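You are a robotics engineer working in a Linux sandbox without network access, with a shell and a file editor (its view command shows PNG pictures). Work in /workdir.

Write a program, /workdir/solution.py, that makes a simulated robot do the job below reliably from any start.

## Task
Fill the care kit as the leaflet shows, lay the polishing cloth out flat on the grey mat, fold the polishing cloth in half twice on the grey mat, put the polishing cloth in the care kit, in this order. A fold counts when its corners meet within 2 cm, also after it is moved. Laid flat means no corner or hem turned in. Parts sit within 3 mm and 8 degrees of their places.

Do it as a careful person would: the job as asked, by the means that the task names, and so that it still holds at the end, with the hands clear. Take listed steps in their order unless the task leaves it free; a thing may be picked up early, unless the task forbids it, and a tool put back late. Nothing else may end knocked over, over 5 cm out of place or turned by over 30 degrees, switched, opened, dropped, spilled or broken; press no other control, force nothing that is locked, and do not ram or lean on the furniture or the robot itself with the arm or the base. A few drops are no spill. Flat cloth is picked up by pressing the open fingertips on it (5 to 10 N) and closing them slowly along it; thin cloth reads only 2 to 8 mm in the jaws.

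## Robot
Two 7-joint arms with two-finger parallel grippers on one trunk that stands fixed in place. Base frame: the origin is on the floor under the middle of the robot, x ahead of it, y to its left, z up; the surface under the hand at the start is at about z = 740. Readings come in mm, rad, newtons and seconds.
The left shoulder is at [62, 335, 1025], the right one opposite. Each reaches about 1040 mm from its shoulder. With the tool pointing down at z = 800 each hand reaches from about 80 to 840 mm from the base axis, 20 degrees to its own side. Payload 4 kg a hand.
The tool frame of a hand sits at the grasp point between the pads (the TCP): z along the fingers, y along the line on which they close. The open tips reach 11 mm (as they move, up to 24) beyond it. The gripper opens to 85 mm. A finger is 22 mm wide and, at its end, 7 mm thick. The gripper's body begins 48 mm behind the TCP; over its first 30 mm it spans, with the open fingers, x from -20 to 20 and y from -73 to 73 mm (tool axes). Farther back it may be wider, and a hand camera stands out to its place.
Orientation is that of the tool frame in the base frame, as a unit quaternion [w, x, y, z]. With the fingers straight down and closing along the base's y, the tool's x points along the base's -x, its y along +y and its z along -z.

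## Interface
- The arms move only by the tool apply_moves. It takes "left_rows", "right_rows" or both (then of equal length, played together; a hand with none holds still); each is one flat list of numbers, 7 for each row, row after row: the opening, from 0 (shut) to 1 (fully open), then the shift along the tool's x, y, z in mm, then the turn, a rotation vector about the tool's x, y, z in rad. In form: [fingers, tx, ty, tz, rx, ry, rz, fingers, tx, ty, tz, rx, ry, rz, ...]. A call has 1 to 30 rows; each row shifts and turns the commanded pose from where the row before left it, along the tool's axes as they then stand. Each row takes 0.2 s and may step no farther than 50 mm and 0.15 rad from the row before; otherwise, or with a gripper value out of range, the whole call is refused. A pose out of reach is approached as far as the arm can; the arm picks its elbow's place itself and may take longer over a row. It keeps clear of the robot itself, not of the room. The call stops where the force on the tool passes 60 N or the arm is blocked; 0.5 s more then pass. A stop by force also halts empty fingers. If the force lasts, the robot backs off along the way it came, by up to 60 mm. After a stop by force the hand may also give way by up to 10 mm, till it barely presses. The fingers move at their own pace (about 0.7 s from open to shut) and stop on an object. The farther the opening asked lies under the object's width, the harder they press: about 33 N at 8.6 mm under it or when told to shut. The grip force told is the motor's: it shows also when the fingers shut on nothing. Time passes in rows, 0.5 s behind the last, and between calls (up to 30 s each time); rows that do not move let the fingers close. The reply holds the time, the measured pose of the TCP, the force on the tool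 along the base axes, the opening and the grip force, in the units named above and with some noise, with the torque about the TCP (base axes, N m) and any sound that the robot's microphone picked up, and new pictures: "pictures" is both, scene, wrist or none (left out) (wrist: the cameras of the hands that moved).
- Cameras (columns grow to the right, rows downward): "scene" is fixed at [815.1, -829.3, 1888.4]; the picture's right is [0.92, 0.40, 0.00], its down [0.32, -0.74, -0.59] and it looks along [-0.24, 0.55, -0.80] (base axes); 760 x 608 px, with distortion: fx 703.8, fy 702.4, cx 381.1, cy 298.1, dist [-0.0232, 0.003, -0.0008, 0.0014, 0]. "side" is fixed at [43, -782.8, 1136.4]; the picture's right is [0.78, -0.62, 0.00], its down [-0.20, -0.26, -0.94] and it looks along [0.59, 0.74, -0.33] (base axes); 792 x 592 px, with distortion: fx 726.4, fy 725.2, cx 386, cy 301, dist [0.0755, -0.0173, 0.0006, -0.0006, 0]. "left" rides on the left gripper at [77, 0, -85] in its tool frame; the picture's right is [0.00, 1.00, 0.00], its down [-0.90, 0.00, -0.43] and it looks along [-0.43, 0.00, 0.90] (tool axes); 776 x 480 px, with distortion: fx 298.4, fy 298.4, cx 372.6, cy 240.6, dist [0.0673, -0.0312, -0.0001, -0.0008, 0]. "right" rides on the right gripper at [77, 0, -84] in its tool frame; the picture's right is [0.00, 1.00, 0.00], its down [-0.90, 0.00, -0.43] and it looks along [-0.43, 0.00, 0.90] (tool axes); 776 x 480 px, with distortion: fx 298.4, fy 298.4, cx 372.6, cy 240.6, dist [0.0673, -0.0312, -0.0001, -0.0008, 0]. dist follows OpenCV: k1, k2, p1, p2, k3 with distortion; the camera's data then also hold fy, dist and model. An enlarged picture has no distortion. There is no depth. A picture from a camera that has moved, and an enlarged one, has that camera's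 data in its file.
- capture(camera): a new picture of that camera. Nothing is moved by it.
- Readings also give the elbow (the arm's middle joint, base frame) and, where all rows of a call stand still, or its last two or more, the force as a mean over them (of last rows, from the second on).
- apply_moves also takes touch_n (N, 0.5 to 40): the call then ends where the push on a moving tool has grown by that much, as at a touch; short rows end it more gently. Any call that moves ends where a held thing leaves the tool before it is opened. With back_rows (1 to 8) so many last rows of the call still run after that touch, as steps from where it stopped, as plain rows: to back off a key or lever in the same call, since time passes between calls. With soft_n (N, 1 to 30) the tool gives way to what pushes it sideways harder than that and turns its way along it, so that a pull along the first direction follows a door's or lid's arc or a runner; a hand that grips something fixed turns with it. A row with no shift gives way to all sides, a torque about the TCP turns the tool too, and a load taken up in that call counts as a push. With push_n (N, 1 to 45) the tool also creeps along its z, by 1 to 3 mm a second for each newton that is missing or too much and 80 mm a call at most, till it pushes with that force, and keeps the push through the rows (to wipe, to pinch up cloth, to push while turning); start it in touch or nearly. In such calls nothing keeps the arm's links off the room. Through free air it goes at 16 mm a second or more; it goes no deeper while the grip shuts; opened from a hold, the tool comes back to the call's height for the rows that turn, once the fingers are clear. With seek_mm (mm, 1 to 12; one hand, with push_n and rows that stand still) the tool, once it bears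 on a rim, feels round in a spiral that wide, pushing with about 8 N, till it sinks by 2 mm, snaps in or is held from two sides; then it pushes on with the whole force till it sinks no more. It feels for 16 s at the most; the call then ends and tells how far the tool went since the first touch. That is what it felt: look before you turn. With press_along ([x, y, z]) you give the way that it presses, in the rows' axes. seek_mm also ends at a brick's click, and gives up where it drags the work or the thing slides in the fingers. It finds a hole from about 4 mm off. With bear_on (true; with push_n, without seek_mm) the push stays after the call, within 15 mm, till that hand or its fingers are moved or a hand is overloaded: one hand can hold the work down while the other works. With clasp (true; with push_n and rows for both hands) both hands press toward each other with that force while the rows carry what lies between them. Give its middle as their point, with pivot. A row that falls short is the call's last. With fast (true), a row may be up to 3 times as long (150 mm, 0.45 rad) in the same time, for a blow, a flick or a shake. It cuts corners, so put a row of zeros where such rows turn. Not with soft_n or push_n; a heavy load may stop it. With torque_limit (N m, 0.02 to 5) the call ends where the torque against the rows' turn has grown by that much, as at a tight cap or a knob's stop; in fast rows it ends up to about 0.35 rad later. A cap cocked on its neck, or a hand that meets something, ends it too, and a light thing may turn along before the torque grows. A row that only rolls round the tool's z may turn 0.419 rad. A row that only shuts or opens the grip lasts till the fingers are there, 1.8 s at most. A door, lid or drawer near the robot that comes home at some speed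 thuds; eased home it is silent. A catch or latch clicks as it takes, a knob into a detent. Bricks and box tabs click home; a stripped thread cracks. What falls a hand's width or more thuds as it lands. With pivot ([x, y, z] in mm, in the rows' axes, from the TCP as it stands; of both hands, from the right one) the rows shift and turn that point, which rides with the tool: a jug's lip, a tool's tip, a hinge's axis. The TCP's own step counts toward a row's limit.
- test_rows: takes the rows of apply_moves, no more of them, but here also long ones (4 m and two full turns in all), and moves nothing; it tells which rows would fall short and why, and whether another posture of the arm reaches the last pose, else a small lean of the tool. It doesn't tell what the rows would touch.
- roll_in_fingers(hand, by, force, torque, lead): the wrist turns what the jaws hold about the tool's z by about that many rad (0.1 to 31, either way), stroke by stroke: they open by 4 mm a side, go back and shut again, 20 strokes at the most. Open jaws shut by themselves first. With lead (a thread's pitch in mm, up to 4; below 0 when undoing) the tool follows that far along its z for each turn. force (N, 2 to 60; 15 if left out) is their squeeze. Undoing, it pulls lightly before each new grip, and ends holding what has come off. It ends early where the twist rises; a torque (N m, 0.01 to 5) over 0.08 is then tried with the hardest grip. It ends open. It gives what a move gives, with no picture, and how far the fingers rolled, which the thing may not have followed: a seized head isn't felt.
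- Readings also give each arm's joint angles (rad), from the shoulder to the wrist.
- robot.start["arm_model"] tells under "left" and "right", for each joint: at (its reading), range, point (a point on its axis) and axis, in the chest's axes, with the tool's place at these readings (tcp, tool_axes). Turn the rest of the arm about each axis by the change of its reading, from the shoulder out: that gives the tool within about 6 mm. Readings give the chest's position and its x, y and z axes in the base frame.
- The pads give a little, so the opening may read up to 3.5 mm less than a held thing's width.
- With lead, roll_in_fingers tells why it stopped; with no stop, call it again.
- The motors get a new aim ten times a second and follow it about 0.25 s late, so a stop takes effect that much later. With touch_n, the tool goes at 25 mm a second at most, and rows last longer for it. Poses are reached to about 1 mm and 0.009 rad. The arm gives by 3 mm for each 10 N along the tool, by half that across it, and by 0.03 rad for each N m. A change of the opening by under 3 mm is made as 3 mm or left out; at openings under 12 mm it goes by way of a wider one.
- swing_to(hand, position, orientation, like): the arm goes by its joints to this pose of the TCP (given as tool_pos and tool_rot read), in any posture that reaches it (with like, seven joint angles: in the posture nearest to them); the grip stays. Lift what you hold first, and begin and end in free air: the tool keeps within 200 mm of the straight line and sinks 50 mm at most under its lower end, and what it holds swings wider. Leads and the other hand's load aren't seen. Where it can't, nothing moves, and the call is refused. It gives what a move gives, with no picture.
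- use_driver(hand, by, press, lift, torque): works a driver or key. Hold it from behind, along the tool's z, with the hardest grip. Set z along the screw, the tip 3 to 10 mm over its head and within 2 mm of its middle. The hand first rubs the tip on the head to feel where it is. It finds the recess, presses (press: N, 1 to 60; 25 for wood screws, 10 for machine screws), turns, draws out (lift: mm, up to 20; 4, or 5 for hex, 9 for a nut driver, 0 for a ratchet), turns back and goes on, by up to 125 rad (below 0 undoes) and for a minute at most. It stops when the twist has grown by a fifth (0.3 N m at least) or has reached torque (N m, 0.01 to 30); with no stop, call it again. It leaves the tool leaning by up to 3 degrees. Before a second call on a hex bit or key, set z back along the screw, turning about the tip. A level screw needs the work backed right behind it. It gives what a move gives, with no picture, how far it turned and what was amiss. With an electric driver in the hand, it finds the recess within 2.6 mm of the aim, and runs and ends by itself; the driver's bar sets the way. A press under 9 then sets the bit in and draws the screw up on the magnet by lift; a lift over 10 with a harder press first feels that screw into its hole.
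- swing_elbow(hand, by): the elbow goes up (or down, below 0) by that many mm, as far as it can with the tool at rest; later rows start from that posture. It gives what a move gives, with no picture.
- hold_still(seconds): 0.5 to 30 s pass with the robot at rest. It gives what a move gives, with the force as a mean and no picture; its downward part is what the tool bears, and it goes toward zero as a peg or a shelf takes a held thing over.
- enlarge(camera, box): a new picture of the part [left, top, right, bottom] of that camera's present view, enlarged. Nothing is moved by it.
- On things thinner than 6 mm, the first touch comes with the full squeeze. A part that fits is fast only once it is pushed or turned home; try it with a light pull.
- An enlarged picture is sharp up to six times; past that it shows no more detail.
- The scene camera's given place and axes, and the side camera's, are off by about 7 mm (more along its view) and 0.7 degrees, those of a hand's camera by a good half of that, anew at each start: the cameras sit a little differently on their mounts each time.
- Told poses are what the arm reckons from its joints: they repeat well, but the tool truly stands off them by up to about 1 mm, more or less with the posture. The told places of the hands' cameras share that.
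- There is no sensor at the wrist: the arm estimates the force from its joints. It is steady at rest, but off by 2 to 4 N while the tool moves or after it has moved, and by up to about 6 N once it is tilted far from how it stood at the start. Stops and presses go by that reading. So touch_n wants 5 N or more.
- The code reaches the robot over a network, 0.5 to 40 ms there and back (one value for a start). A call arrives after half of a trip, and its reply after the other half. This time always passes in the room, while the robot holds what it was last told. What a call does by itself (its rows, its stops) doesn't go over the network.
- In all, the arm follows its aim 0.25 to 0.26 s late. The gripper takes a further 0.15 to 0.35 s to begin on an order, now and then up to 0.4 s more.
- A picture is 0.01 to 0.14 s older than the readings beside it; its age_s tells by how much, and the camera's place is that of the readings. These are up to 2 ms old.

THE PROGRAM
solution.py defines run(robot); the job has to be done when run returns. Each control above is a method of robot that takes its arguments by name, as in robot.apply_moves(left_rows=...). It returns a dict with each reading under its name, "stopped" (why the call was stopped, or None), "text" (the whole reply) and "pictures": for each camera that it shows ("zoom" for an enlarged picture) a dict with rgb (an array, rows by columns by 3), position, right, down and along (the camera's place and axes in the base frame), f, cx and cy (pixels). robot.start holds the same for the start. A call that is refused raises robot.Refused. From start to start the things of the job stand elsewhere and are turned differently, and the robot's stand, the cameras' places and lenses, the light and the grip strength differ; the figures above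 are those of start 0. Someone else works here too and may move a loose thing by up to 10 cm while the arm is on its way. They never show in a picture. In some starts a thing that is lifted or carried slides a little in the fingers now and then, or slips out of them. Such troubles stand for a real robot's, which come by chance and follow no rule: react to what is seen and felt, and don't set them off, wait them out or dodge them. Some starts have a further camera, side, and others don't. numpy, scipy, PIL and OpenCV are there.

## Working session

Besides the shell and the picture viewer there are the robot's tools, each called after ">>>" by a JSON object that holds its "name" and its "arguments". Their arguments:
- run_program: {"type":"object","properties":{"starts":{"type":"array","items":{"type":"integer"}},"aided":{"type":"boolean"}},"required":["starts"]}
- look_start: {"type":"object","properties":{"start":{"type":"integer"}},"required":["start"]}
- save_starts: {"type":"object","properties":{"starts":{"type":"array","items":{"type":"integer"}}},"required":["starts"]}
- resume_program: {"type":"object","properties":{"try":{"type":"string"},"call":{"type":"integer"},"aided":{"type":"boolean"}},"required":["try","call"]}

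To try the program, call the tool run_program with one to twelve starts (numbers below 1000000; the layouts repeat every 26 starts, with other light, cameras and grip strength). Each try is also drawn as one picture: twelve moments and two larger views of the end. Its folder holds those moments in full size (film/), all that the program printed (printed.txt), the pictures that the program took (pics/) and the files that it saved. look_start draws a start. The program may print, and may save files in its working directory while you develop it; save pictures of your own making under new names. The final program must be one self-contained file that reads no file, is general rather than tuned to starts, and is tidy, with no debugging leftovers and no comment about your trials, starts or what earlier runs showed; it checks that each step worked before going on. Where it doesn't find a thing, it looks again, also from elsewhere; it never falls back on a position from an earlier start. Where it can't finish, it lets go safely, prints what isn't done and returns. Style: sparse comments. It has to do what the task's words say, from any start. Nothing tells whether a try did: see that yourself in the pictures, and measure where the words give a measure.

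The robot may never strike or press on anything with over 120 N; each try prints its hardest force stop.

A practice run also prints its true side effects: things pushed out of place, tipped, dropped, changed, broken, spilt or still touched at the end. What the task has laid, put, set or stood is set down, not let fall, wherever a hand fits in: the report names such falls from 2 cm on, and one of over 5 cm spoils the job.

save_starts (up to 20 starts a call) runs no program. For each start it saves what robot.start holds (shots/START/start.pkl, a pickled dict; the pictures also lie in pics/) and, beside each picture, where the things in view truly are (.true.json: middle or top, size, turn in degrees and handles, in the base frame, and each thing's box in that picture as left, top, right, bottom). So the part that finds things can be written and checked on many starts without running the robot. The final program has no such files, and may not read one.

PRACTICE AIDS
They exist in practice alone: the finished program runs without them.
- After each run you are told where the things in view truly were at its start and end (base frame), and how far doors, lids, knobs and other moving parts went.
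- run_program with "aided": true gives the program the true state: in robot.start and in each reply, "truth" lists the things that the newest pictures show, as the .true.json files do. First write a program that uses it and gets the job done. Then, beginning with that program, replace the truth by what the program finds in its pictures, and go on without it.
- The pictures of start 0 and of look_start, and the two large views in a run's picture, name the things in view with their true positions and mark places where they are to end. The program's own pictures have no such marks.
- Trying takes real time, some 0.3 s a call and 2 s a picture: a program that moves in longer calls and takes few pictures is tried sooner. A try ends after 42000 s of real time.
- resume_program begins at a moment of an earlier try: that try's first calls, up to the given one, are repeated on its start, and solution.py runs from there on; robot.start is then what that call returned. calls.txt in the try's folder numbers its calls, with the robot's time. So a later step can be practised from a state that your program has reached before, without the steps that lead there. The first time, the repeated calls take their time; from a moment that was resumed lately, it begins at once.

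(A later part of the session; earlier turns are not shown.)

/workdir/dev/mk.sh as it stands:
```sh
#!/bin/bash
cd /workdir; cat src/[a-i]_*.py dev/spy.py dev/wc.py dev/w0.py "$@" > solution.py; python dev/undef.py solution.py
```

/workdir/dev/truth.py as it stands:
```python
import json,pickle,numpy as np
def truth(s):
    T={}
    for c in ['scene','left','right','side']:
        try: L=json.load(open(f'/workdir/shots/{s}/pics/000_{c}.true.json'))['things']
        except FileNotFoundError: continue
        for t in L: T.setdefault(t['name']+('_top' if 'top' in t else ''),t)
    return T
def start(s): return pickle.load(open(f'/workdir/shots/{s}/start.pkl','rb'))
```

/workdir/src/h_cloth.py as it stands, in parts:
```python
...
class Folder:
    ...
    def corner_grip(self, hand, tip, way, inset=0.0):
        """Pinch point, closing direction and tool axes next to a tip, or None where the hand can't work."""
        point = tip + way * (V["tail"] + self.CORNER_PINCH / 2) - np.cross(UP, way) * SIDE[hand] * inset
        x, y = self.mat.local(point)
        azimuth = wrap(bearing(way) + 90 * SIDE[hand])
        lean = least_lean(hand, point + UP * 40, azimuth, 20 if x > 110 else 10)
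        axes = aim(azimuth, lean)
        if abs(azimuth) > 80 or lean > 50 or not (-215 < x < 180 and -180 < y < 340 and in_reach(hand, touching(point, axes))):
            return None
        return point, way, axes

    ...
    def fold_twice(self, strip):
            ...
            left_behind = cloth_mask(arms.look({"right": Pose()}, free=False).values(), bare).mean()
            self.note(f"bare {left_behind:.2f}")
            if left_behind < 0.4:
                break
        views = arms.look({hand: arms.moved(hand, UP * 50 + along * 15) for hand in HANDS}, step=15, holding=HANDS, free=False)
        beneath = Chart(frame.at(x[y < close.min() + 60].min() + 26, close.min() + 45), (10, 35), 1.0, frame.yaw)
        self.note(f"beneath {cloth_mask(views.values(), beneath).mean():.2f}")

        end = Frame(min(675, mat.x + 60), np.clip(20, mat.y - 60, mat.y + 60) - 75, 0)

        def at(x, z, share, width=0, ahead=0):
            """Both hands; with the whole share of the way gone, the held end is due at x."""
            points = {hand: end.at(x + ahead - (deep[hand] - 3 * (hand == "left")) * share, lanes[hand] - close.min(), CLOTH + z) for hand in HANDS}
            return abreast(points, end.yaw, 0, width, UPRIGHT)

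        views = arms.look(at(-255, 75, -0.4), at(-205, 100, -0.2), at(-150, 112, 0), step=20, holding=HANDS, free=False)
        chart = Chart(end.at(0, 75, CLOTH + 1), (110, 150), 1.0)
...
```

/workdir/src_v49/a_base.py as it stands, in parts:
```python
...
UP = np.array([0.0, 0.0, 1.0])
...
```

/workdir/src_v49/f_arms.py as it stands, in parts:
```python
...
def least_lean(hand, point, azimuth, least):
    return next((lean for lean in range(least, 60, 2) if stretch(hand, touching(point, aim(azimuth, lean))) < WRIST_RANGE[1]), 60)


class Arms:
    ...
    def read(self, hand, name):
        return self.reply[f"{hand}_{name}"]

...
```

```bash
cd /workdir && cat src/e_cloth_sight.py src/b_view.py && cat dev/spy.py dev/wc.py dev/w0.py dev/t8.py
```

```text
# ---------------------------------------------------------------- seeing the cloth

CLOTH, CLOTH_SIZE = TABLE + 1, 300.0

Tip = namedtuple("Tip", "place index angle inward")


def yellowness(rgb):
    return (rgb[..., :2].min(2) - rgb[..., 2]) / (rgb.max(2) + 10)


def cloth_mask(views, chart):
    """Where every view that has a clear look shows yellow."""
    least = np.full(chart.points.shape[:2], np.inf)
    for view in views:
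        tone = view.sample(yellowness(cv2.GaussianBlur(view.rgb, (0, 0), 0.7)), chart.points)
        least = np.minimum(least, np.where(view.sample(view.clear, chart.points) > 0.99, tone, np.inf))
    least[np.isinf(least)] = 0
    disc = cv2.getStructuringElement(cv2.MORPH_ELLIPSE, (11, 11))
    core = cv2.dilate(cv2.erode(np.uint8(least > 0.36), np.ones((3, 3))), disc, iterations=2)
    return cv2.morphologyEx(core & (least > 0.2), cv2.MORPH_CLOSE, disc)


class Outline:
    """The cloth's rim as seen from above: a point every millimetre, counter-clockwise."""

    def __init__(self, views, centre, azimuth=0.0):
        chart = Chart(centre, (340, 460), 1.0)
        mask = cloth_mask(views, chart)
        self.inside = chart.points[cv2.distanceTransform(mask, cv2.DIST_L2, 3) > 22] - UP
        rims = cv2.findContours(mask, cv2.RETR_EXTERNAL, cv2.CHAIN_APPROX_NONE)[0]
        rim = max(rims, key=cv2.contourArea, default=None)
        self.area = 0.0 if rim is None else cv2.contourArea(rim) / CLOTH_SIZE ** 2
        if self.area < 0.04:
            raise Trouble("the cloth is not to be seen")
        rim = ndimage.gaussian_filter1d(rim[:, 0].astype(float), 1.2, axis=0, mode="wrap")
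        points = chart.place(rim[:, 1], rim[:, 0]) - UP
        if np.cross(points, np.roll(points, -1, 0))[:, 2].sum() < 0:
            points = points[::-1]
        run = np.cumsum(np.linalg.norm(points - np.roll(points, 1, 0), axis=1))
        self.points = np.stack([np.interp(np.arange(int(run[-1])), run, p, period=run[-1]) for p in points.T], 1)
        self.centre = self.points.mean(0)

        # Sides and corners of the box-like shape, from the far left corner round by the left side.
        self.azimuth = azimuth + wrap(cv2.minAreaRect(self.points[:, :2].astype(np.float32))[2] - azimuth, 90)
        ends = [self.extreme(self.azimuth + 45 + 90 * k) for k in range(4)]
        self.corners = self.points[ends]
        self.sides = [self.between(a, b) for a, b in zip(ends, np.roll(ends, -1))]
        self.lengths = np.linalg.norm(self.corners - np.roll(self.corners, -1, 0), axis=1)

    def extreme(self, azimuth):
        return int(np.argmax(self.points @ heading(azimuth)))

    def along(self, index, steps):
        return unit(self.points[(index + steps) % len(self.points)] - self.points[index])

    def between(self, first, last):
        return np.roll(self.points, -first, 0)[:(last - first) % len(self.points) + 1]

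    def middle(self, side):
        points = self.sides[side]
        return points[len(points) // 2]

    def tips(self, scale=18):
        ahead, behind = (np.roll(self.points, s, 0) - self.points for s in (-scale, scale))
        angle = np.degrees(np.arctan2(np.cross(ahead, behind)[:, 2], (ahead * behind).sum(1))) % 360
        sharpest = ndimage.minimum_filter1d(angle, 2 * scale, mode="wrap")
        return [Tip(self.points[i], i, angle[i], unit(unit(ahead[i]) + unit(behind[i])))
                for i in np.flatnonzero((angle == sharpest) & (angle < 128))]

    def ends(self, ahead):
        """Left and right end of the far (1) or near (-1) edge; a ripple's tip stands out ahead, not aside."""
        return [self.points[self.extreme(self.azimuth + SIDE[hand] * (90 - 28 * ahead))] for hand in HANDS]

    def line(self, side):
        """A point on the side's middle part and the unit vector along it."""
        points = self.sides[side]
        points = points[len(points) // 5:len(points) - len(points) // 5]
        return points.mean(0), unit(np.arange(len(points)) @ (points - points.mean(0)))

    def is_open(self):
        """All four corners are out; ripples may remain."""
        return self.area > 0.83 and self.lengths.min() > 225

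    def is_sharp(self, corner):
        return any(tip.angle < 112 and norm(tip.place - self.corners[corner]) < 5 for tip in self.tips())

    def is_flat(self):
        return self.area > 0.92 and self.lengths.min() > 277 and all(map(self.is_sharp, range(4)))

    def is_strip(self):
        """Halves that miss each other make the shape longer or wider."""
        return self.area > 0.44 and 280 < self.lengths[::2].min() and (self.lengths < (313, 158, 313, 158)).all()

    def is_square(self):
        return 0.21 < self.area < 0.266 and 122 < self.lengths.min() and self.lengths.max() < 161


# ---------------------------------------------------------------- pictures

class View:
    """A picture with its camera; `mount` is the camera's (shared, refined) mounting error."""

    def __init__(self, picture, mount, tool=None):
        self.rgb = np.asarray(picture["rgb"], np.float32)
        self.focal = vec(picture["f"], picture.get("fy", picture["f"]))
        self.centre = vec(picture["cx"], picture["cy"])
        self.dist = vec(*picture.get("dist", [0] * 5))
        self.told_place = vec(*picture["position"])
        self.told_axes = np.array([picture[k] for k in ("right", "down", "along")], float).T
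        self.mount = mount
        self.clear = np.ones(self.rgb.shape[:2], np.float32)
        if tool is not None:
            self.hide_hand(*tool)

    def pose(self, mount=None):
        mount = self.mount if mount is None else mount
        return (self.told_place + self.told_axes @ mount[:3],
                self.told_axes @ Rotation.from_rotvec(mount[3:] / 300).as_matrix())

    def distort(self, x, y):
        k1, k2, p1, p2, k3 = self.dist
        r2 = np.minimum(x * x + y * y, 2.6)
        gain = 1 + r2 * (k1 + r2 * (k2 + r2 * k3))
        return (x * gain + 2 * p1 * x * y + p2 * (r2 + 2 * x * x),
                y * gain + p1 * (r2 + 2 * y * y) + 2 * p2 * x * y)

    def project(self, points):
        place, axes = self.pose()
        q = (points - place) @ axes
        depth = np.maximum(q[..., 2], 1.0)
        x, y = np.clip(q[..., 0] / depth, -20, 20), np.clip(q[..., 1] / depth, -20, 20)
        return np.stack(self.distort(x, y), -1) * self.focal + self.centre

    def rays(self, pixels):
        seen = (pixels - self.centre) / self.focal
        ideal = seen.copy()
        for _ in range(12):
            ideal += seen - np.stack(self.distort(ideal[..., 0], ideal[..., 1]), -1)
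        return np.concatenate([ideal, np.ones_like(ideal[..., :1])], -1)

    def hit(self, rays, z, mount=None):
        place, axes = self.pose(mount)
        way = rays @ axes.T
        return place + way * ((z - place[2]) / np.minimum(way[..., 2], -1e-3))[..., None]

    def pixel_size(self, points):
        place, axes = self.pose()
        return (points - place) @ axes[:, 2] / self.focal[0]

    def sample(self, image, points):
        """Values of an image of this view at a 2-D array of points in the room."""
        uv = self.project(points).astype(np.float32)
        return cv2.remap(image, uv[..., 0], uv[..., 1], cv2.INTER_LINEAR, borderValue=0)

    def hide(self, corners):
        outline = cv2.convexHull(np.clip(self.project(corners), -3000, 3000).astype(np.int32))
        cv2.fillConvexPoly(self.clear, outline, 0.0)

    def hide_hand(self, place, axes, width):
        tip, half = tip_length(width), width / 2
        boxes = [(22, -45, 45, -75, -50)]
        for s in (1, -1):
            boxes += [(13, s * (half - 1.5), s * (half + 10), tip - 42, tip + 1.5),
                      (16, s * (half - 1.5), s * (half + 20), tip - 62, tip - 36),
                      (18, s * max(half - 18, 0), s * (half + 30), -75, tip - 54)]
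        for x, y0, y1, z0, z1 in boxes:
            self.hide(place + np.array([[a, b, c] for a in (-x, x) for b in (y0, y1) for c in (z0, z1)]) @ axes.T)


class Chart:
    """A level grid of points; rows run along `yaw`, columns to the left of it."""

    def __init__(self, centre, half, cell, yaw=0.0):
        self.cell, self.ahead, self.left = cell, heading(yaw), heading(yaw + 90)
        self.origin = centre - self.ahead * half[0] - self.left * half[1]
        self.points = self.place(*np.mgrid[:int(2 * half[0] / cell) + 1, :int(2 * half[1] / cell) + 1])

    def place(self, row, col):
        return self.origin + self.cell * (np.multiply.outer(row, self.ahead) + np.multiply.outer(col, self.left))


def peak(image):
    return np.unravel_index(np.argmax(image), image.shape)


# ---- development only
import os, pickle, time
TRUTH = {}
np.set_printoptions(precision=1, suppress=True, linewidth=200)
def log(*a):
    with open("log.txt", "a") as f: print(*a, file=f)
def startno(): return int(re.search(r"start(\d+)", os.getcwd())[1])
def say(arms, tag, *hands):
    r = arms.reply
    log(f"[{arms.robot.n}] t={r['t']} {tag}", *[f"| {h[0]} p={r[h+'_tool_pos']} F={r[h+'_contact_force']} w={r[h+'_grip_width']} gf={r[h+'_finger_force']}" for h in hands])
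def snap(arms, centre, half=170):
    c = arms.robot.start['pictures'].get('side')
    if c is None: return
    d = centre - c["position"]; z = d @ c["along"]; u, v = c["cx"] + c["f"] * d @ c["right"] / z, c["cy"] + c["f"] * d @ c["down"] / z
    k = half * c["f"] / z; H, W = c["rgb"].shape[:2]
    try: arms.robot.enlarge(camera='side', box=[int(max(0, u - k)), int(max(0, v - k * .78)), int(min(W, u + k)), int(min(H, v + k * .78))])
    except Exception as e: log('snap', e)
class Spy:
    def __init__(self, robot): self.robot, self.start, self.n, self.Refused = robot, robot.start, 0, robot.Refused; self.note(robot.start, 'start')
    def note(self, r, name):
        for t in r.get("truth") or []: TRUTH[t["name"] + ("_top" if "top" in t else "")] = t
        extra = [l[:260] for l in r["text"].split("\n") if not l.startswith(("left_", "right_", "chest", "t:")) and "joints allow" not in l and l.strip() and name not in ('start', 'enlarge', 'capture')]
        if extra: log(f"    <{self.n}>", *extra)
        if r.get("pictures") and name != 'enlarge':
            slim = {k: v for k, v in r.items() if k != 'pictures'}
            slim['pictures'] = {c: {k: v for k, v in p.items() if k != 'rgb'} for c, p in r['pictures'].items()}
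            pickle.dump((slim, dict(TRUTH)), open(f"r{self.n:03d}.pkl", "wb"))
    def __getattr__(self, name):
        def call(**kw):
            r = getattr(self.robot, name)(**kw); self.n += 1; self.note(r, name); return r
        return call
def ints(a): return np.round(a).astype(int).tolist()
def tc():
    c = TRUTH['polishing cloth']; return np.array(c['own_corners'], float), c
def cloth_truth():
    if 'polishing cloth' not in TRUTH: return ''
    C, c = tc(); P = C[:, :2]
    return f"T {ints(P)} open={c['lies_open']} top={c['top_z']:.0f} max={max(norm(a - b) for a in P for b in P):.0f}"
def traced(cls, name, after=None):
    old = getattr(cls, name, None)
    if old is None: return
    def new(self, *a, **k):
        if after is None: log(f"[{self.arms.robot.n}] t={self.arms.reply['t']} {name}")
        r = old(self, *a, **k)
        if after: after(self, r, *a, **k)
        return r
    setattr(cls, name, new)
def widths(arms): return ' '.join(f"{h[0]}={arms.read(h, 'grip_width')}/{arms.read(h, 'finger_force'):.0f}" for h in HANDS)
def seen(self, o, *a, **k): log(f"  [{self.arms.robot.n}] see A={o.area:.3f} L={ints(o.lengths)} tips={[int(t.angle) for t in o.tips()]}", cloth_truth())
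for name in ('spread', 'tug', 'shake_out', 'put_down', 'fold_once', 'fold_twice', 'stow', 'flatten', 'untuck'): traced(Folder, name)
traced(Folder, 'look', seen); traced(Folder, 'stow', seen)
traced(Folder, 'pinch', lambda self, r, grip, width, *a, **k: log('   pinch', width, widths(self.arms)))
_survey = survey
def survey(arms):
    mat, kit, views = _survey(arms); log('cal', ints(mat), TRUTH['grey mat_top']['top'], arms.mounts); return mat, kit, views
def note(self, tag):
    log('   ', tag, widths(self.arms), ints(tc()[0]))
Folder.note = note
Packer.note = lambda self, tag: log('   ', tag)
def part_truth(part):
    t = TRUTH.get(part.name)
    return t and (vec(*t['centre']), t['tilt'])
def seen_line(part, s):
    t = part_truth(part)
    if s is None or t is None: return f"{part.colour} seen={s is not None} true={t}"
    return f"{part.colour} at {ints(s.foot)} err={s.foot + s.axis * part.height / 2 - t[0]} tilt={math.degrees(math.acos(np.clip(s.axis[2], -1, 1))):.0f}/{t[1]} s={s.score:.2f}"
def ptrace(name, after=None):
    old = getattr(Packer, name)
    def new(self, *a, **k):
        if after is None: log(f"[{self.arms.robot.n}] t={self.arms.reply['t']} {name}", *[x.colour if isinstance(x, Part) else f"{x.hand[0]} az={x.azimuth:.0f} lean={x.lean} room={x.room:.0f}" for x in a if isinstance(x, (Part, Grip))])
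        r = old(self, *a, **k)
        if after: after(self, r, *a, **k)
        return r
    setattr(Packer, name, new)
for name in ('search', 'shift', 'insert', 'release'): ptrace(name)
ptrace('__init__', lambda self, r, *a: [log('  survey', seen_line(p, s)) for p, s in self.seen.items()])
for name in ('inspect', 'search'): ptrace(name, lambda self, r, part, *a: log(f'  [{self.arms.robot.n}] saw', seen_line(part, self.seen[part])))
ptrace('take', lambda self, r, part, grip: log('   took', widths(self.arms), part_truth(part)))
_is_seated = is_seated
def is_seated(part, views, foot):
    r = _is_seated(part, views, foot); t = part_truth(part); log('   seated', part.colour, r, *is_seated.last, 'true', t[0] - foot - UP * part.height / 2, t[1]); return r
# dry run with made-up outlines: catches plain bugs and reach trouble
import sys,os; sys.path.insert(0,'/workdir/dev')
from fake import Fake
from truth import start
import inspect
os.makedirs('/tmp/start0',exist_ok=True); os.chdir('/tmp/start0'); open('log.txt','w')
exec(''.join(open('/workdir/src/'+f).read() for f in sorted(os.listdir('/workdir/src')) if f[0]<'i'))
SHAPE=[None]
def cloth_mask(views,chart):
    fr,hx,hy=SHAPE[0]; x,y=np.moveaxis(fr.local(chart.points),-1,0); return np.uint8((abs(x)<hx)&(abs(y)<hy))
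class F(Fake):
    def apply_moves(s,**k):
        for h in HANDS:
            rows=k.get(h+'_rows')
            if not rows: continue
            p=np.array(s.r[h+'_tool_pos']); q=s.r[h+'_tool_rot']; A=Rotation.from_quat([*q[1:],q[0]]); L=[]
            for w in np.reshape(rows,(-1,7)):
                p=p+A.apply(w[1:4]); A=A*Rotation.from_rotvec(w[4:]); L.append(stretch(h,Pose(p,A.as_matrix())))
            if max(L)>712 or min(L)<280: print('   reach',h,int(min(L)),int(max(L)),[f.function for f in inspect.stack()[2:5]])
        k.pop('pictures',None); return Fake.apply_moves(s,**k)
Arms.look=lambda self,*legs,free=True,**o:(self.go(*legs,**o),{h:None for h in HANDS})[1]
Arms.ease=lambda self:None
track_kit=lambda v,k,e:k
def rec(f,mx,my):
    look=f.look; shapes=[(Frame(mx-70,my,0),60,130),(Frame(mx-70,my+60,0),40,190),(Frame(mx-70,my+110,0),40,200),(Frame(mx-130,my,45),150,150)]
    def fake(*a,**k):
        if shapes: SHAPE[0]=shapes.pop(0)
        return look(*a,**k)
    SHAPE[0]=(Frame(*f.kit.at(-160)[:2],0),74,74); c=look(); f.look=fake
    try: f.shake_out(c)
    except Trouble as e: print('   rec',repr(e),len(shapes))
    f.look=look
Arms.holds=lambda s,h:True
for mx in (565,615,665,715):
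  for my in (-60,-10,40,90):
    print(mx,my); rb=F(start(0)); arms=Arms(rb); mat=Frame(mx,my,0); kit=Frame(mx+92,my-322,0); f=Folder(arms,mat,kit)
    for h in HANDS: arms.swing(h,Pose(vec(520,SIDE[h]*230,1000),aim(0,28)))
    SHAPE[0]=(Frame(mx,my,0),135,140); cloth=f.look(); f.flatten(cloth); f.look(); f.tug(cloth,1); f.look(); f.tug(cloth,-1); [f.brush(cloth,k) for k in range(4)]; rec(f,mx,my)
    SHAPE[0]=(Frame(mx,my,0),148,148); cloth=f.look()
    az=np.interp(mx,(565,615),(11,20)); e=vec(mx-np.interp(mx,(565,615),(30,43))-8,np.clip(70,my-5,my+120),0)+heading(az-90)*70
    SHAPE[0]=(Frame(*e[:2],az),150,74); strip=f.fold_once(cloth); ok=f.reached(2,strip)
    SHAPE[0]=(Frame(min(680,mx+60)-75,np.clip(20,my-60,my+60),0),74,74); sq=f.fold_twice(strip); ok2=f.reached(3,sq)
    SHAPE[0]=(Frame(*kit.at(-160)[:2],0),74,74); r=f.stow(sq); print('  t',rb.r['t'],ok,ok2,f.reached(4,r))
```

```bash
cd /workdir && cat src/g_parts.py
```

```text
# ---------------------------------------------------------------- filling the kit

Grip = namedtuple("Grip", "hand azimuth lean room useful")

INSERTING = 50, 25              # azimuth and lean of the right hand at the sockets
RIGHTING_LEAN = 55              # a toppled part is taken at this lean and turned by a right angle


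def upright(seen):
    return seen.axis[2] > 0.7


def grasp(part, seen, axes):
    """The open hand round the part."""
    width = 2 * part.radius
    if abs(seen.axis[2]) > 0.7:
        base = seen.foot if upright(seen) else seen.foot + seen.axis * part.height
        return Pose(base + UP * part.grip - axes[:, 2] * (tip_length(width) - 1), axes, width + 16)
    point = seen.foot + seen.axis * min(part.grip, part.height / 2 + 2) - UP * min(part.radius - 2.5, 10)
    return touching(point, axes, width)._replace(width=width + 16)


def workable(hand, pose):
    return in_reach(hand, pose) and in_reach(hand, pose._replace(place=level(pose.place, TABLE + 125)))


def room(pose, obstacles):
    """The hand's least level distance from upright cylinders (x, y, top, radius) that reach up to it."""
    tip, half = tip_length(pose.width), pose.width / 2
    points = [(x, s * (half + y), tip - z) for x in (-12, 12) for s in (1, -1) for y, z in ((0, 0), (9, 0), (10, 20), (18, 40), (28, 62))]
    points += [(x, y, z) for x, z, wide in ((-22, -48, 45), (22, -48, 45), (60, -75, 25), (102, -80, 25), (-45, -80, 35), (-75, -110, 30))
               for y in (-wide, 0, wide)]
    points = pose.place + np.array(points) @ pose.axes.T
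    gaps = np.linalg.norm(points[:, None, :2] - obstacles[:, :2], axis=2) - obstacles[:, 3]
    return float(np.min(gaps, where=points[:, 2:] < obstacles[:, 2] + 6, initial=99))


class Packer:
    """Only the right hand reaches the sockets; what is too far for it, the left hand brings nearer."""

    def __init__(self, arms, mat, kit, views):
        self.arms, self.mat, self.kit = arms, mat, kit
        self.seated = []
        self.seen = {part: locate(part, views, mat.at(50, 370), (290, 220)) for part in PARTS}
        self.note_cloth(views)

    def note_cloth(self, views):
        chart = Chart(self.mat.at(z=CLOTH + 6), (260, 360), 2.0)
        self.cloth = chart.points[::4, ::4][cloth_mask(views, chart)[::4, ::4] > 0]

    def socket(self, part, z=KIT_FLOOR):
        return self.kit.at(*SOCKETS[PARTS.index(part), :2], z)

    def empty(self):
        return [i for i, part in enumerate(PARTS) if part not in self.seated]

    def obstacles(self, but):
        rim = [(x, y) for x in (-262, 40) for y in range(-105, 106, 15)] + [(x, y) for y in (-112, 112) for x in range(-260, 41, 15)]
        rows = [[*self.kit.at(x, y, KIT_RIM), 2] for x, y in rim]
        for part, seen in self.seen.items():
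            if seen and part is not but:
                for share in (0.25, 0.75):
                    middle = seen.foot + seen.axis * part.height * share
                    rows.append([*middle[:2], seen.foot[2] + sink(part, -seen.axis), part.radius])
        return np.array(rows)

    def rest(self, hand):
        place = self.mat.at(-150, 0) if hand == "right" else self.mat.at(-170, 0)
        return {hand: Pose(vec(max(place[0], 450), 570 if hand == "left" else -290, TABLE + 250), aim(0, 22), 85)}

    def risen(self, *hands, height=125):
        """The leg, if one is needed, that lifts the hands clear of the parts."""
        places = {hand: self.arms.goal[hand].place for hand in hands}
        leg = {hand: Pose(level(place, TABLE + height)) for hand, place in places.items() if place[2] < TABLE + height - 5}
        return [{**leg, "step": 25}] if leg else []

    def call(self, hand):
        """Clears the table's middle for one hand."""
        other = HANDS[hand == "left"]
        if norm(self.arms.goal[other].place - self.rest(other)[other].place) > 10:
            self.arms.go(*self.risen(other), self.rest(other))
        self.arms.ease()

    # Looking

    def search(self, part):
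        """Looks over the whole table, from other places each time."""
        arms, mat = self.arms, self.mat
        for back, height in ((-130, 300), (-40, 330), (-170, 230)):
            views = []
            for y, azimuth in ((0, 0), (130, 15), (-110, -15)):
                views += arms.look(*self.risen(*HANDS, height=170), {
                    hand: Pose(level(vec(max(470, mat.x + back), np.clip(mat.y, -40, 30) + SIDE[hand] * 210 + 30 + y), TABLE + height), aim(azimuth, 25), 85)
                    for hand in HANDS}).values()
            self.note_cloth(views)
            found = [locate(part, views, mat.at(x, y), half) for x, y, half in ((50, 380, (290, 210)), (-30, 0, (210, 200)), (-20, -330, (220, 160)))]
            self.seen[part] = max(filter(None, found), key=lambda seen: seen.score, default=None)
            if self.seen[part]:
                return
        raise Trouble(f"the {part.name} is not to be seen")

    def viewpoints(self, hand, point):
        """Two poses in reach from which the point is seen near and aslant."""
        for offset in (0, -40, 40, -80, 80, -110):
            for lean in (25, 44):
                azimuth = bearing(point - SHOULDER[hand]) + offset
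                ahead, aside = heading(azimuth), heading(azimuth + 90)
                shifts = -ahead * 160, aside * np.sign(aside @ vec(-1, 0.5, 0)) * 70 - ahead * 85
                poses = [Pose(level(point, TABLE + 125) + shift, aim(azimuth, lean), 85) for shift in shifts]
                if all(in_reach(hand, pose) for pose in poses):
                    return poses
        raise Blocked("a part cannot be looked at")

    def inspect(self, part, hand):
        """Finds the part and its neighbours anew from close by."""
        point = self.seen[part].foot
        self.call(hand)
        views = [self.arms.look(*self.risen(hand), {hand: pose})[hand] for pose in self.viewpoints(hand, point)]
        self.seen[part] = locate(part, views, point, (130, 130))
        for other, seen in self.seen.items():
            if other is not part and other not in self.seated:
                found = locate(other, views, point, (130, 130))
                self.seen[other] = found if found and found.score > 0.6 else seen

    def check_sockets(self, parts):
        arms, kit = self.arms, self.kit
        self.call("right")
        views = [arms.look(*self.risen("right"), {"right": Pose(kit.at(-125, y, TABLE + 150), aim(kit.yaw + 20, 25), 85)})["right"] for y in (-70, 20)]
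        self.kit = track_kit(views, kit, [i for i, part in enumerate(PARTS) if part not in parts]) or kit
        self.seated = [part for part in parts if is_seated(part, views, self.socket(part))]
        self.seen.update({part: Sighting(self.socket(part), UP, 1.0) for part in parts})

    # Planning

    def choose_grip(self, part, seen):
        """The hand and attitude that leave room round the part; a useful grip can insert it or, if toppled, right it."""
        obstacles, options = self.obstacles(part), []
        for hand in HANDS:
            radial = bearing(seen.foot - SHOULDER[hand])
            around = radial + np.arange(-100, 101, 10)
            if upright(seen):
                attitudes = [(azimuth, lean) for lean in {"left": (20, 32, 44), "right": INSERTING[1:]}[hand] for azimuth in around]
            elif seen.axis[2] < -0.7:
                attitudes = [(azimuth, RIGHTING_LEAN) for azimuth in around]
            else:
                footward = bearing(-seen.axis)
                attitudes = [(footward, RIGHTING_LEAN)] + [(footward + flip, lean) for flip in (0, 180) for lean in (25, 10, -10)]
            for azimuth, lean in attitudes:
                pose, askew = grasp(part, seen, aim(azimuth, lean)), abs(wrap(azimuth - radial))
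                if askew < 105 and workable(hand, pose):
                    gap = room(pose, obstacles)
                    useful = hand == "right" if upright(seen) else lean == RIGHTING_LEAN
                    merit = min(gap, 22) + 4 * min(gap - 6, 0) + 16 * useful - 0.05 * askew - 0.15 * abs(lean - 25) * upright(seen)
                    options.append((merit, Grip(hand, wrap(azimuth), lean, gap, useful)))
        return max(options, default=(0, None))[1]

    def free_spot(self, part, grip):
        """A bare place from which the part can be taken usefully; gives the part's pose there, the hand's and its azimuth."""
        hand, seen, others = grip.hand, self.seen[part], self.obstacles(part)
        held, righting = grasp(part, seen, aim(grip.azimuth, grip.lean)), grip.lean == RIGHTING_LEAN

        def merit(spot):
            bare = min(np.linalg.norm(self.cloth[:, :2] - spot[:2], axis=1).min(initial=200),
                       (np.linalg.norm(others[:, :2] - spot[:2], axis=1) - others[:, 3]).min() - 25) - part.radius
            y = self.mat.local(spot)[1] - MAT_HALF
            return min(bare, 45) + 3 * min(bare - 15, 0) + 8 * (y > 0) - 15 * (abs(y) < part.radius + 4) - 0.05 * abs(spot[0] - 530)

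        best = -np.inf, None
        for spot in sorted((self.mat.at(x, y) for x in range(-175, -20, 25) for y in range(80, 340, 25)), key=merit, reverse=True):
            for offset in (-90, 90, -75, 75) if righting else (0, -30, 30, -60, 60, -85, 85, -100, 100):
                azimuth = bearing(spot - SHOULDER[hand]) + SIDE[hand] * offset
                axes = aim(azimuth, grip.lean - 90 * righting)
                spin = axes @ held.axes.T
                axis = spin @ seen.axis
                goal = Sighting(spot + UP * sink(part, axis) - level(axis) * part.height / 2, axis, 1.0)
                pose = Pose(goal.foot + spin @ (held.place - seen.foot), axes, held.width)
                onward = all(workable(hand, pose._replace(axes=aim(azimuth, lean))) for lean in (grip.lean, grip.lean - 45 * righting)) \
                    and workable(hand, pose) and self.choose_grip(part, goal)
                gap = min(room(pose, others), onward.room, 20) - 25 * (not onward.useful) if onward else -np.inf
                if gap > 12:
                    return goal, pose, azimuth
                best = max(best, (gap, (goal, pose, azimuth)), key=lambda option: option[0])
        if best[1] is None:
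            raise Trouble(f"there is no free place for the {part.name}")
        return best[1]

    # Handling

    def take(self, part, grip):
        arms, hand, width = self.arms, grip.hand, 2 * part.radius
        pose = grasp(part, self.seen[part], aim(grip.azimuth, grip.lean))
        arms.go({hand: pose._replace(place=level(pose.place, TABLE + 125))}, {hand: pose._replace(place=pose.place + UP * 45), "step": 25},
                {hand: pose, "step": 14}, {hand: Pose()}, {hand: Pose(width=width + 3)}, {hand: Pose(width=width - 7 - 3 * (part.colour == "black")), "rows": 2},
                {hand: Pose(), "rows": 2})
        if not arms.holds(hand) or arms.pose(hand).width > width + 4:
            raise Slipped(f"the {part.name} was missed")

    def carry(self, part, hand, *poses, clear=0.0):
        """Legs that lift the part just over all that is in the way and take it to above the poses."""
        now, base = self.arms.goal[hand], self.seen[part].foot[2] - sink(part, self.seen[part].axis)
        track = np.linspace(now.place[:2], poses[-1].place[:2], 40)
        things = np.vstack([self.obstacles(part), np.c_[self.cloth[:, :2], np.tile((TABLE + 32, 0), (len(self.cloth), 1))]])
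        gaps = np.linalg.norm(things[:, None, :2] - track, axis=2).min(1) - things[:, 3]
        top = things[gaps < part.radius + 40, 2].max(initial=max(base, TABLE + clear)) + 10
        z = now.place[2] - base + max(top, base + 10, TABLE + clear)
        return [{hand: Pose(level(now.place, z)), "step": 18}] + [{hand: Pose(level(pose.place, z), pose.axes)} for pose in poses]

    def move(self, hand, *legs, **options):
        return self.arms.go(*legs, step=30, holding=[hand], **options)

    def let_go(self, part, hand):
        arms = self.arms
        arms.go({hand: Pose(width=2 * part.radius + 9), "rows": 2}, {hand: Pose(), "rows": 2}, {hand: arms.moved(hand, UP * 36), "step": 14},
                *self.risen(hand))

    def set_down(self, part, hand, place):
        self.move(hand, {hand: Pose(place + UP * 14), "step": 20})
        self.move(hand, {hand: Pose(place - UP * 4), "step": 6}, touch_n=6)
        self.let_go(part, hand)

    def shift(self, part, grip):
        """Brings the part to a free place, and rights it on the way if the grip allows."""
        hand = grip.hand
        goal, pose, azimuth = self.free_spot(part, grip)
        self.take(part, grip)
        turning = [Pose(pose.place, aim(azimuth, grip.lean))] * (grip.lean == RIGHTING_LEAN)
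        self.move(hand, *self.carry(part, hand, *turning, pose, clear=50 * len(turning)))
        self.set_down(part, hand, pose.place)
        self.seen[part] = goal

    def insert(self, part, grip):
        arms, hand, seen = self.arms, "right", self.seen[part]
        standing = Sighting(np.zeros(3), UP, 1.0)
        self.take(part, grip)
        for attempt in range(3):
            kit, axes = self.kit, aim(self.kit.yaw + INSERTING[0], INSERTING[1])
            reach = grasp(part, standing, axes).place
            before = self.socket(part, INSERT_TOP + 22) - heading(kit.yaw) * 70
            legs = self.carry(part, hand, Pose(before + reach, axes)) if attempt == 0 else []
            self.move(hand, *legs, {hand: Pose(before + reach, axes), "step": 20})
            view = arms.look({hand: Pose()}, holding=[hand])[hand]
            self.kit = track_kit([view], kit, self.empty()) or kit
            if norm(self.kit.at() - kit.at()) < 15:
                break
        due = arms.pose(hand).place - reach
        reach = reach + due - foot_in_hand(part, view, due, unit(level(axes[:, 0])))
        self.move(hand, {hand: Pose(self.socket(part, INSERT_TOP + 22) + reach), "step": 24}, {hand: Pose(self.socket(part, INSERT_TOP + 12) + reach)})
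        self.move(hand, {hand: Pose(self.socket(part, KIT_FLOOR - 3) + reach), "step": 5}, touch_n=8)

        def depth():
            return INSERT_TOP + reach[2] - arms.pose(hand).place[2]

        self.note(f"inhand {reach - grasp(part, standing, axes).place} depth {depth():.1f}")
        press = {"push_n": 10, "press_along": (axes.T @ -UP).tolist()}
        if depth() < 12:
            self.move(hand, {hand: Pose(), "rows": 5}, **press)
        if depth() < 4:
            self.move(hand, {hand: Pose(), "rows": 8}, seek_mm=5, **press)
        if depth() < 4:
            floor = self.kit.at(-120, 0, KIT_FLOOR)
            self.move(hand, {hand: arms.moved(hand, UP * 25), "step": 12}, {hand: Pose(level(floor, INSERT_TOP + 22) + reach)})
            self.set_down(part, hand, floor + reach)
            self.seen[part] = seen._replace(foot=floor)
        else:
            self.let_go(part, hand)
            self.check_sockets(self.seated + [part])

    def advance(self, part):
        if self.seen[part] is None or not self.choose_grip(part, self.seen[part]):
            self.search(part)
        before = self.seen[part]
        grip = self.choose_grip(part, before)
        if grip is None:
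            raise Trouble(f"the {part.name} is out of reach")
        self.inspect(part, grip.hand)
        seen = self.seen[part]
        again = seen and self.choose_grip(part, seen)
        if again and again.hand == grip.hand and norm(seen.foot - before.foot) < 30:
            (self.insert if upright(seen) and again.useful else self.shift)(part, again)

    def release(self):
        """After a mishap: lowers what is still held until it bears on something, and opens the hands."""
        arms = self.arms
        for hand in HANDS:
            if arms.holds(hand):
                arms.go({hand: Pose(level(arms.goal[hand].place, TABLE + 25)), "step": 6}, touch_n=6)
            if arms.goal[hand].width < 85:
                arms.go({hand: Pose(width=min(85, arms.pose(hand).width + 14)), "rows": 4}, *self.risen(hand))

    def fill(self):
        for _ in range(40):
            part = next((part for part in PARTS if part not in self.seated), None)
            if part is None:
                return
            try:
                self.advance(part)
            except (Slipped, Blocked):
                self.release()
                self.seen[part] = None
        raise Trouble(f"the {part.name} would not go into its socket")

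    def note(self, tag):
        pass
```

```bash
cd /workdir && python dev/t8.py 2>&1 | head -80
```

```text
565 -60
  t 260.9 True True True
565 -10
  t 260.7 True True True
565 40
  t 261.3 True True True
565 90
  t 261.1 True True True
615 -60
  t 261.9 True True True
615 -10
   reach right 632 712 ['fold_twice', '<module>']
  t 262.1 True True True
615 40
   reach right 632 712 ['fold_twice', '<module>']
  t 262.5 True True True
615 90
   reach right 637 716 ['fold_twice', '<module>']
  t 262.3 True True True
665 -60
  t 263.1 True True True
665 -10
   reach right 637 717 ['fold_twice', '<module>']
  t 263.3 True True True
665 40
   reach right 543 713 ['pinch', 'spread', 'shake_out']
   reach right 637 717 ['fold_twice', '<module>']
  t 263.3 True True True
665 90
   reach right 641 721 ['fold_twice', '<module>']
  t 263.7 True True True
715 -60
  t 264.1 True True True
715 -10
   reach right 556 714 ['pinch', 'spread', 'shake_out']
   reach right 637 717 ['fold_twice', '<module>']
  t 263.9 True True True
715 40
   reach right 574 713 ['pinch', 'spread', 'shake_out']
   reach right 637 717 ['fold_twice', '<module>']
  t 263.7 True True True
715 90
   reach right 641 721 ['fold_twice', '<module>']
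  t 263.5 True True True
```

```bash
cd /workdir && python - <<'E'
p='src/h_cloth.py'; s=open(p).read()
s=s.replace("np.clip(20, mat.y - 60, mat.y + 60) - 75, 0)","np.clip(-10, mat.y - 105, mat.y + 105) - 75, 0)")
s=s.replace("lean = least_lean(hand, point + UP * 40, azimuth, 20 if x > 110 else 10)","lean = least_lean(hand, point + UP * 60, azimuth, 20 if x > 110 else 10)")
open(p,'w').write(s)
p='dev/t8.py'; s=open(p).read()
s=s.replace("np.clip(20,my-60,my+60)","-10")
open(p,'w').write(s)
E
python dev/t8.py 2>&1 | grep -v "True True True" | tr '\n' ';'; dev/mk.sh dev/w1.py
```

```text
565 -60;565 -10;565 40;565 90;615 -60;615 -10;615 40;615 90;665 -60;665 -10;665 40;665 90;715 -60;715 -10;715 40;715 90;
```

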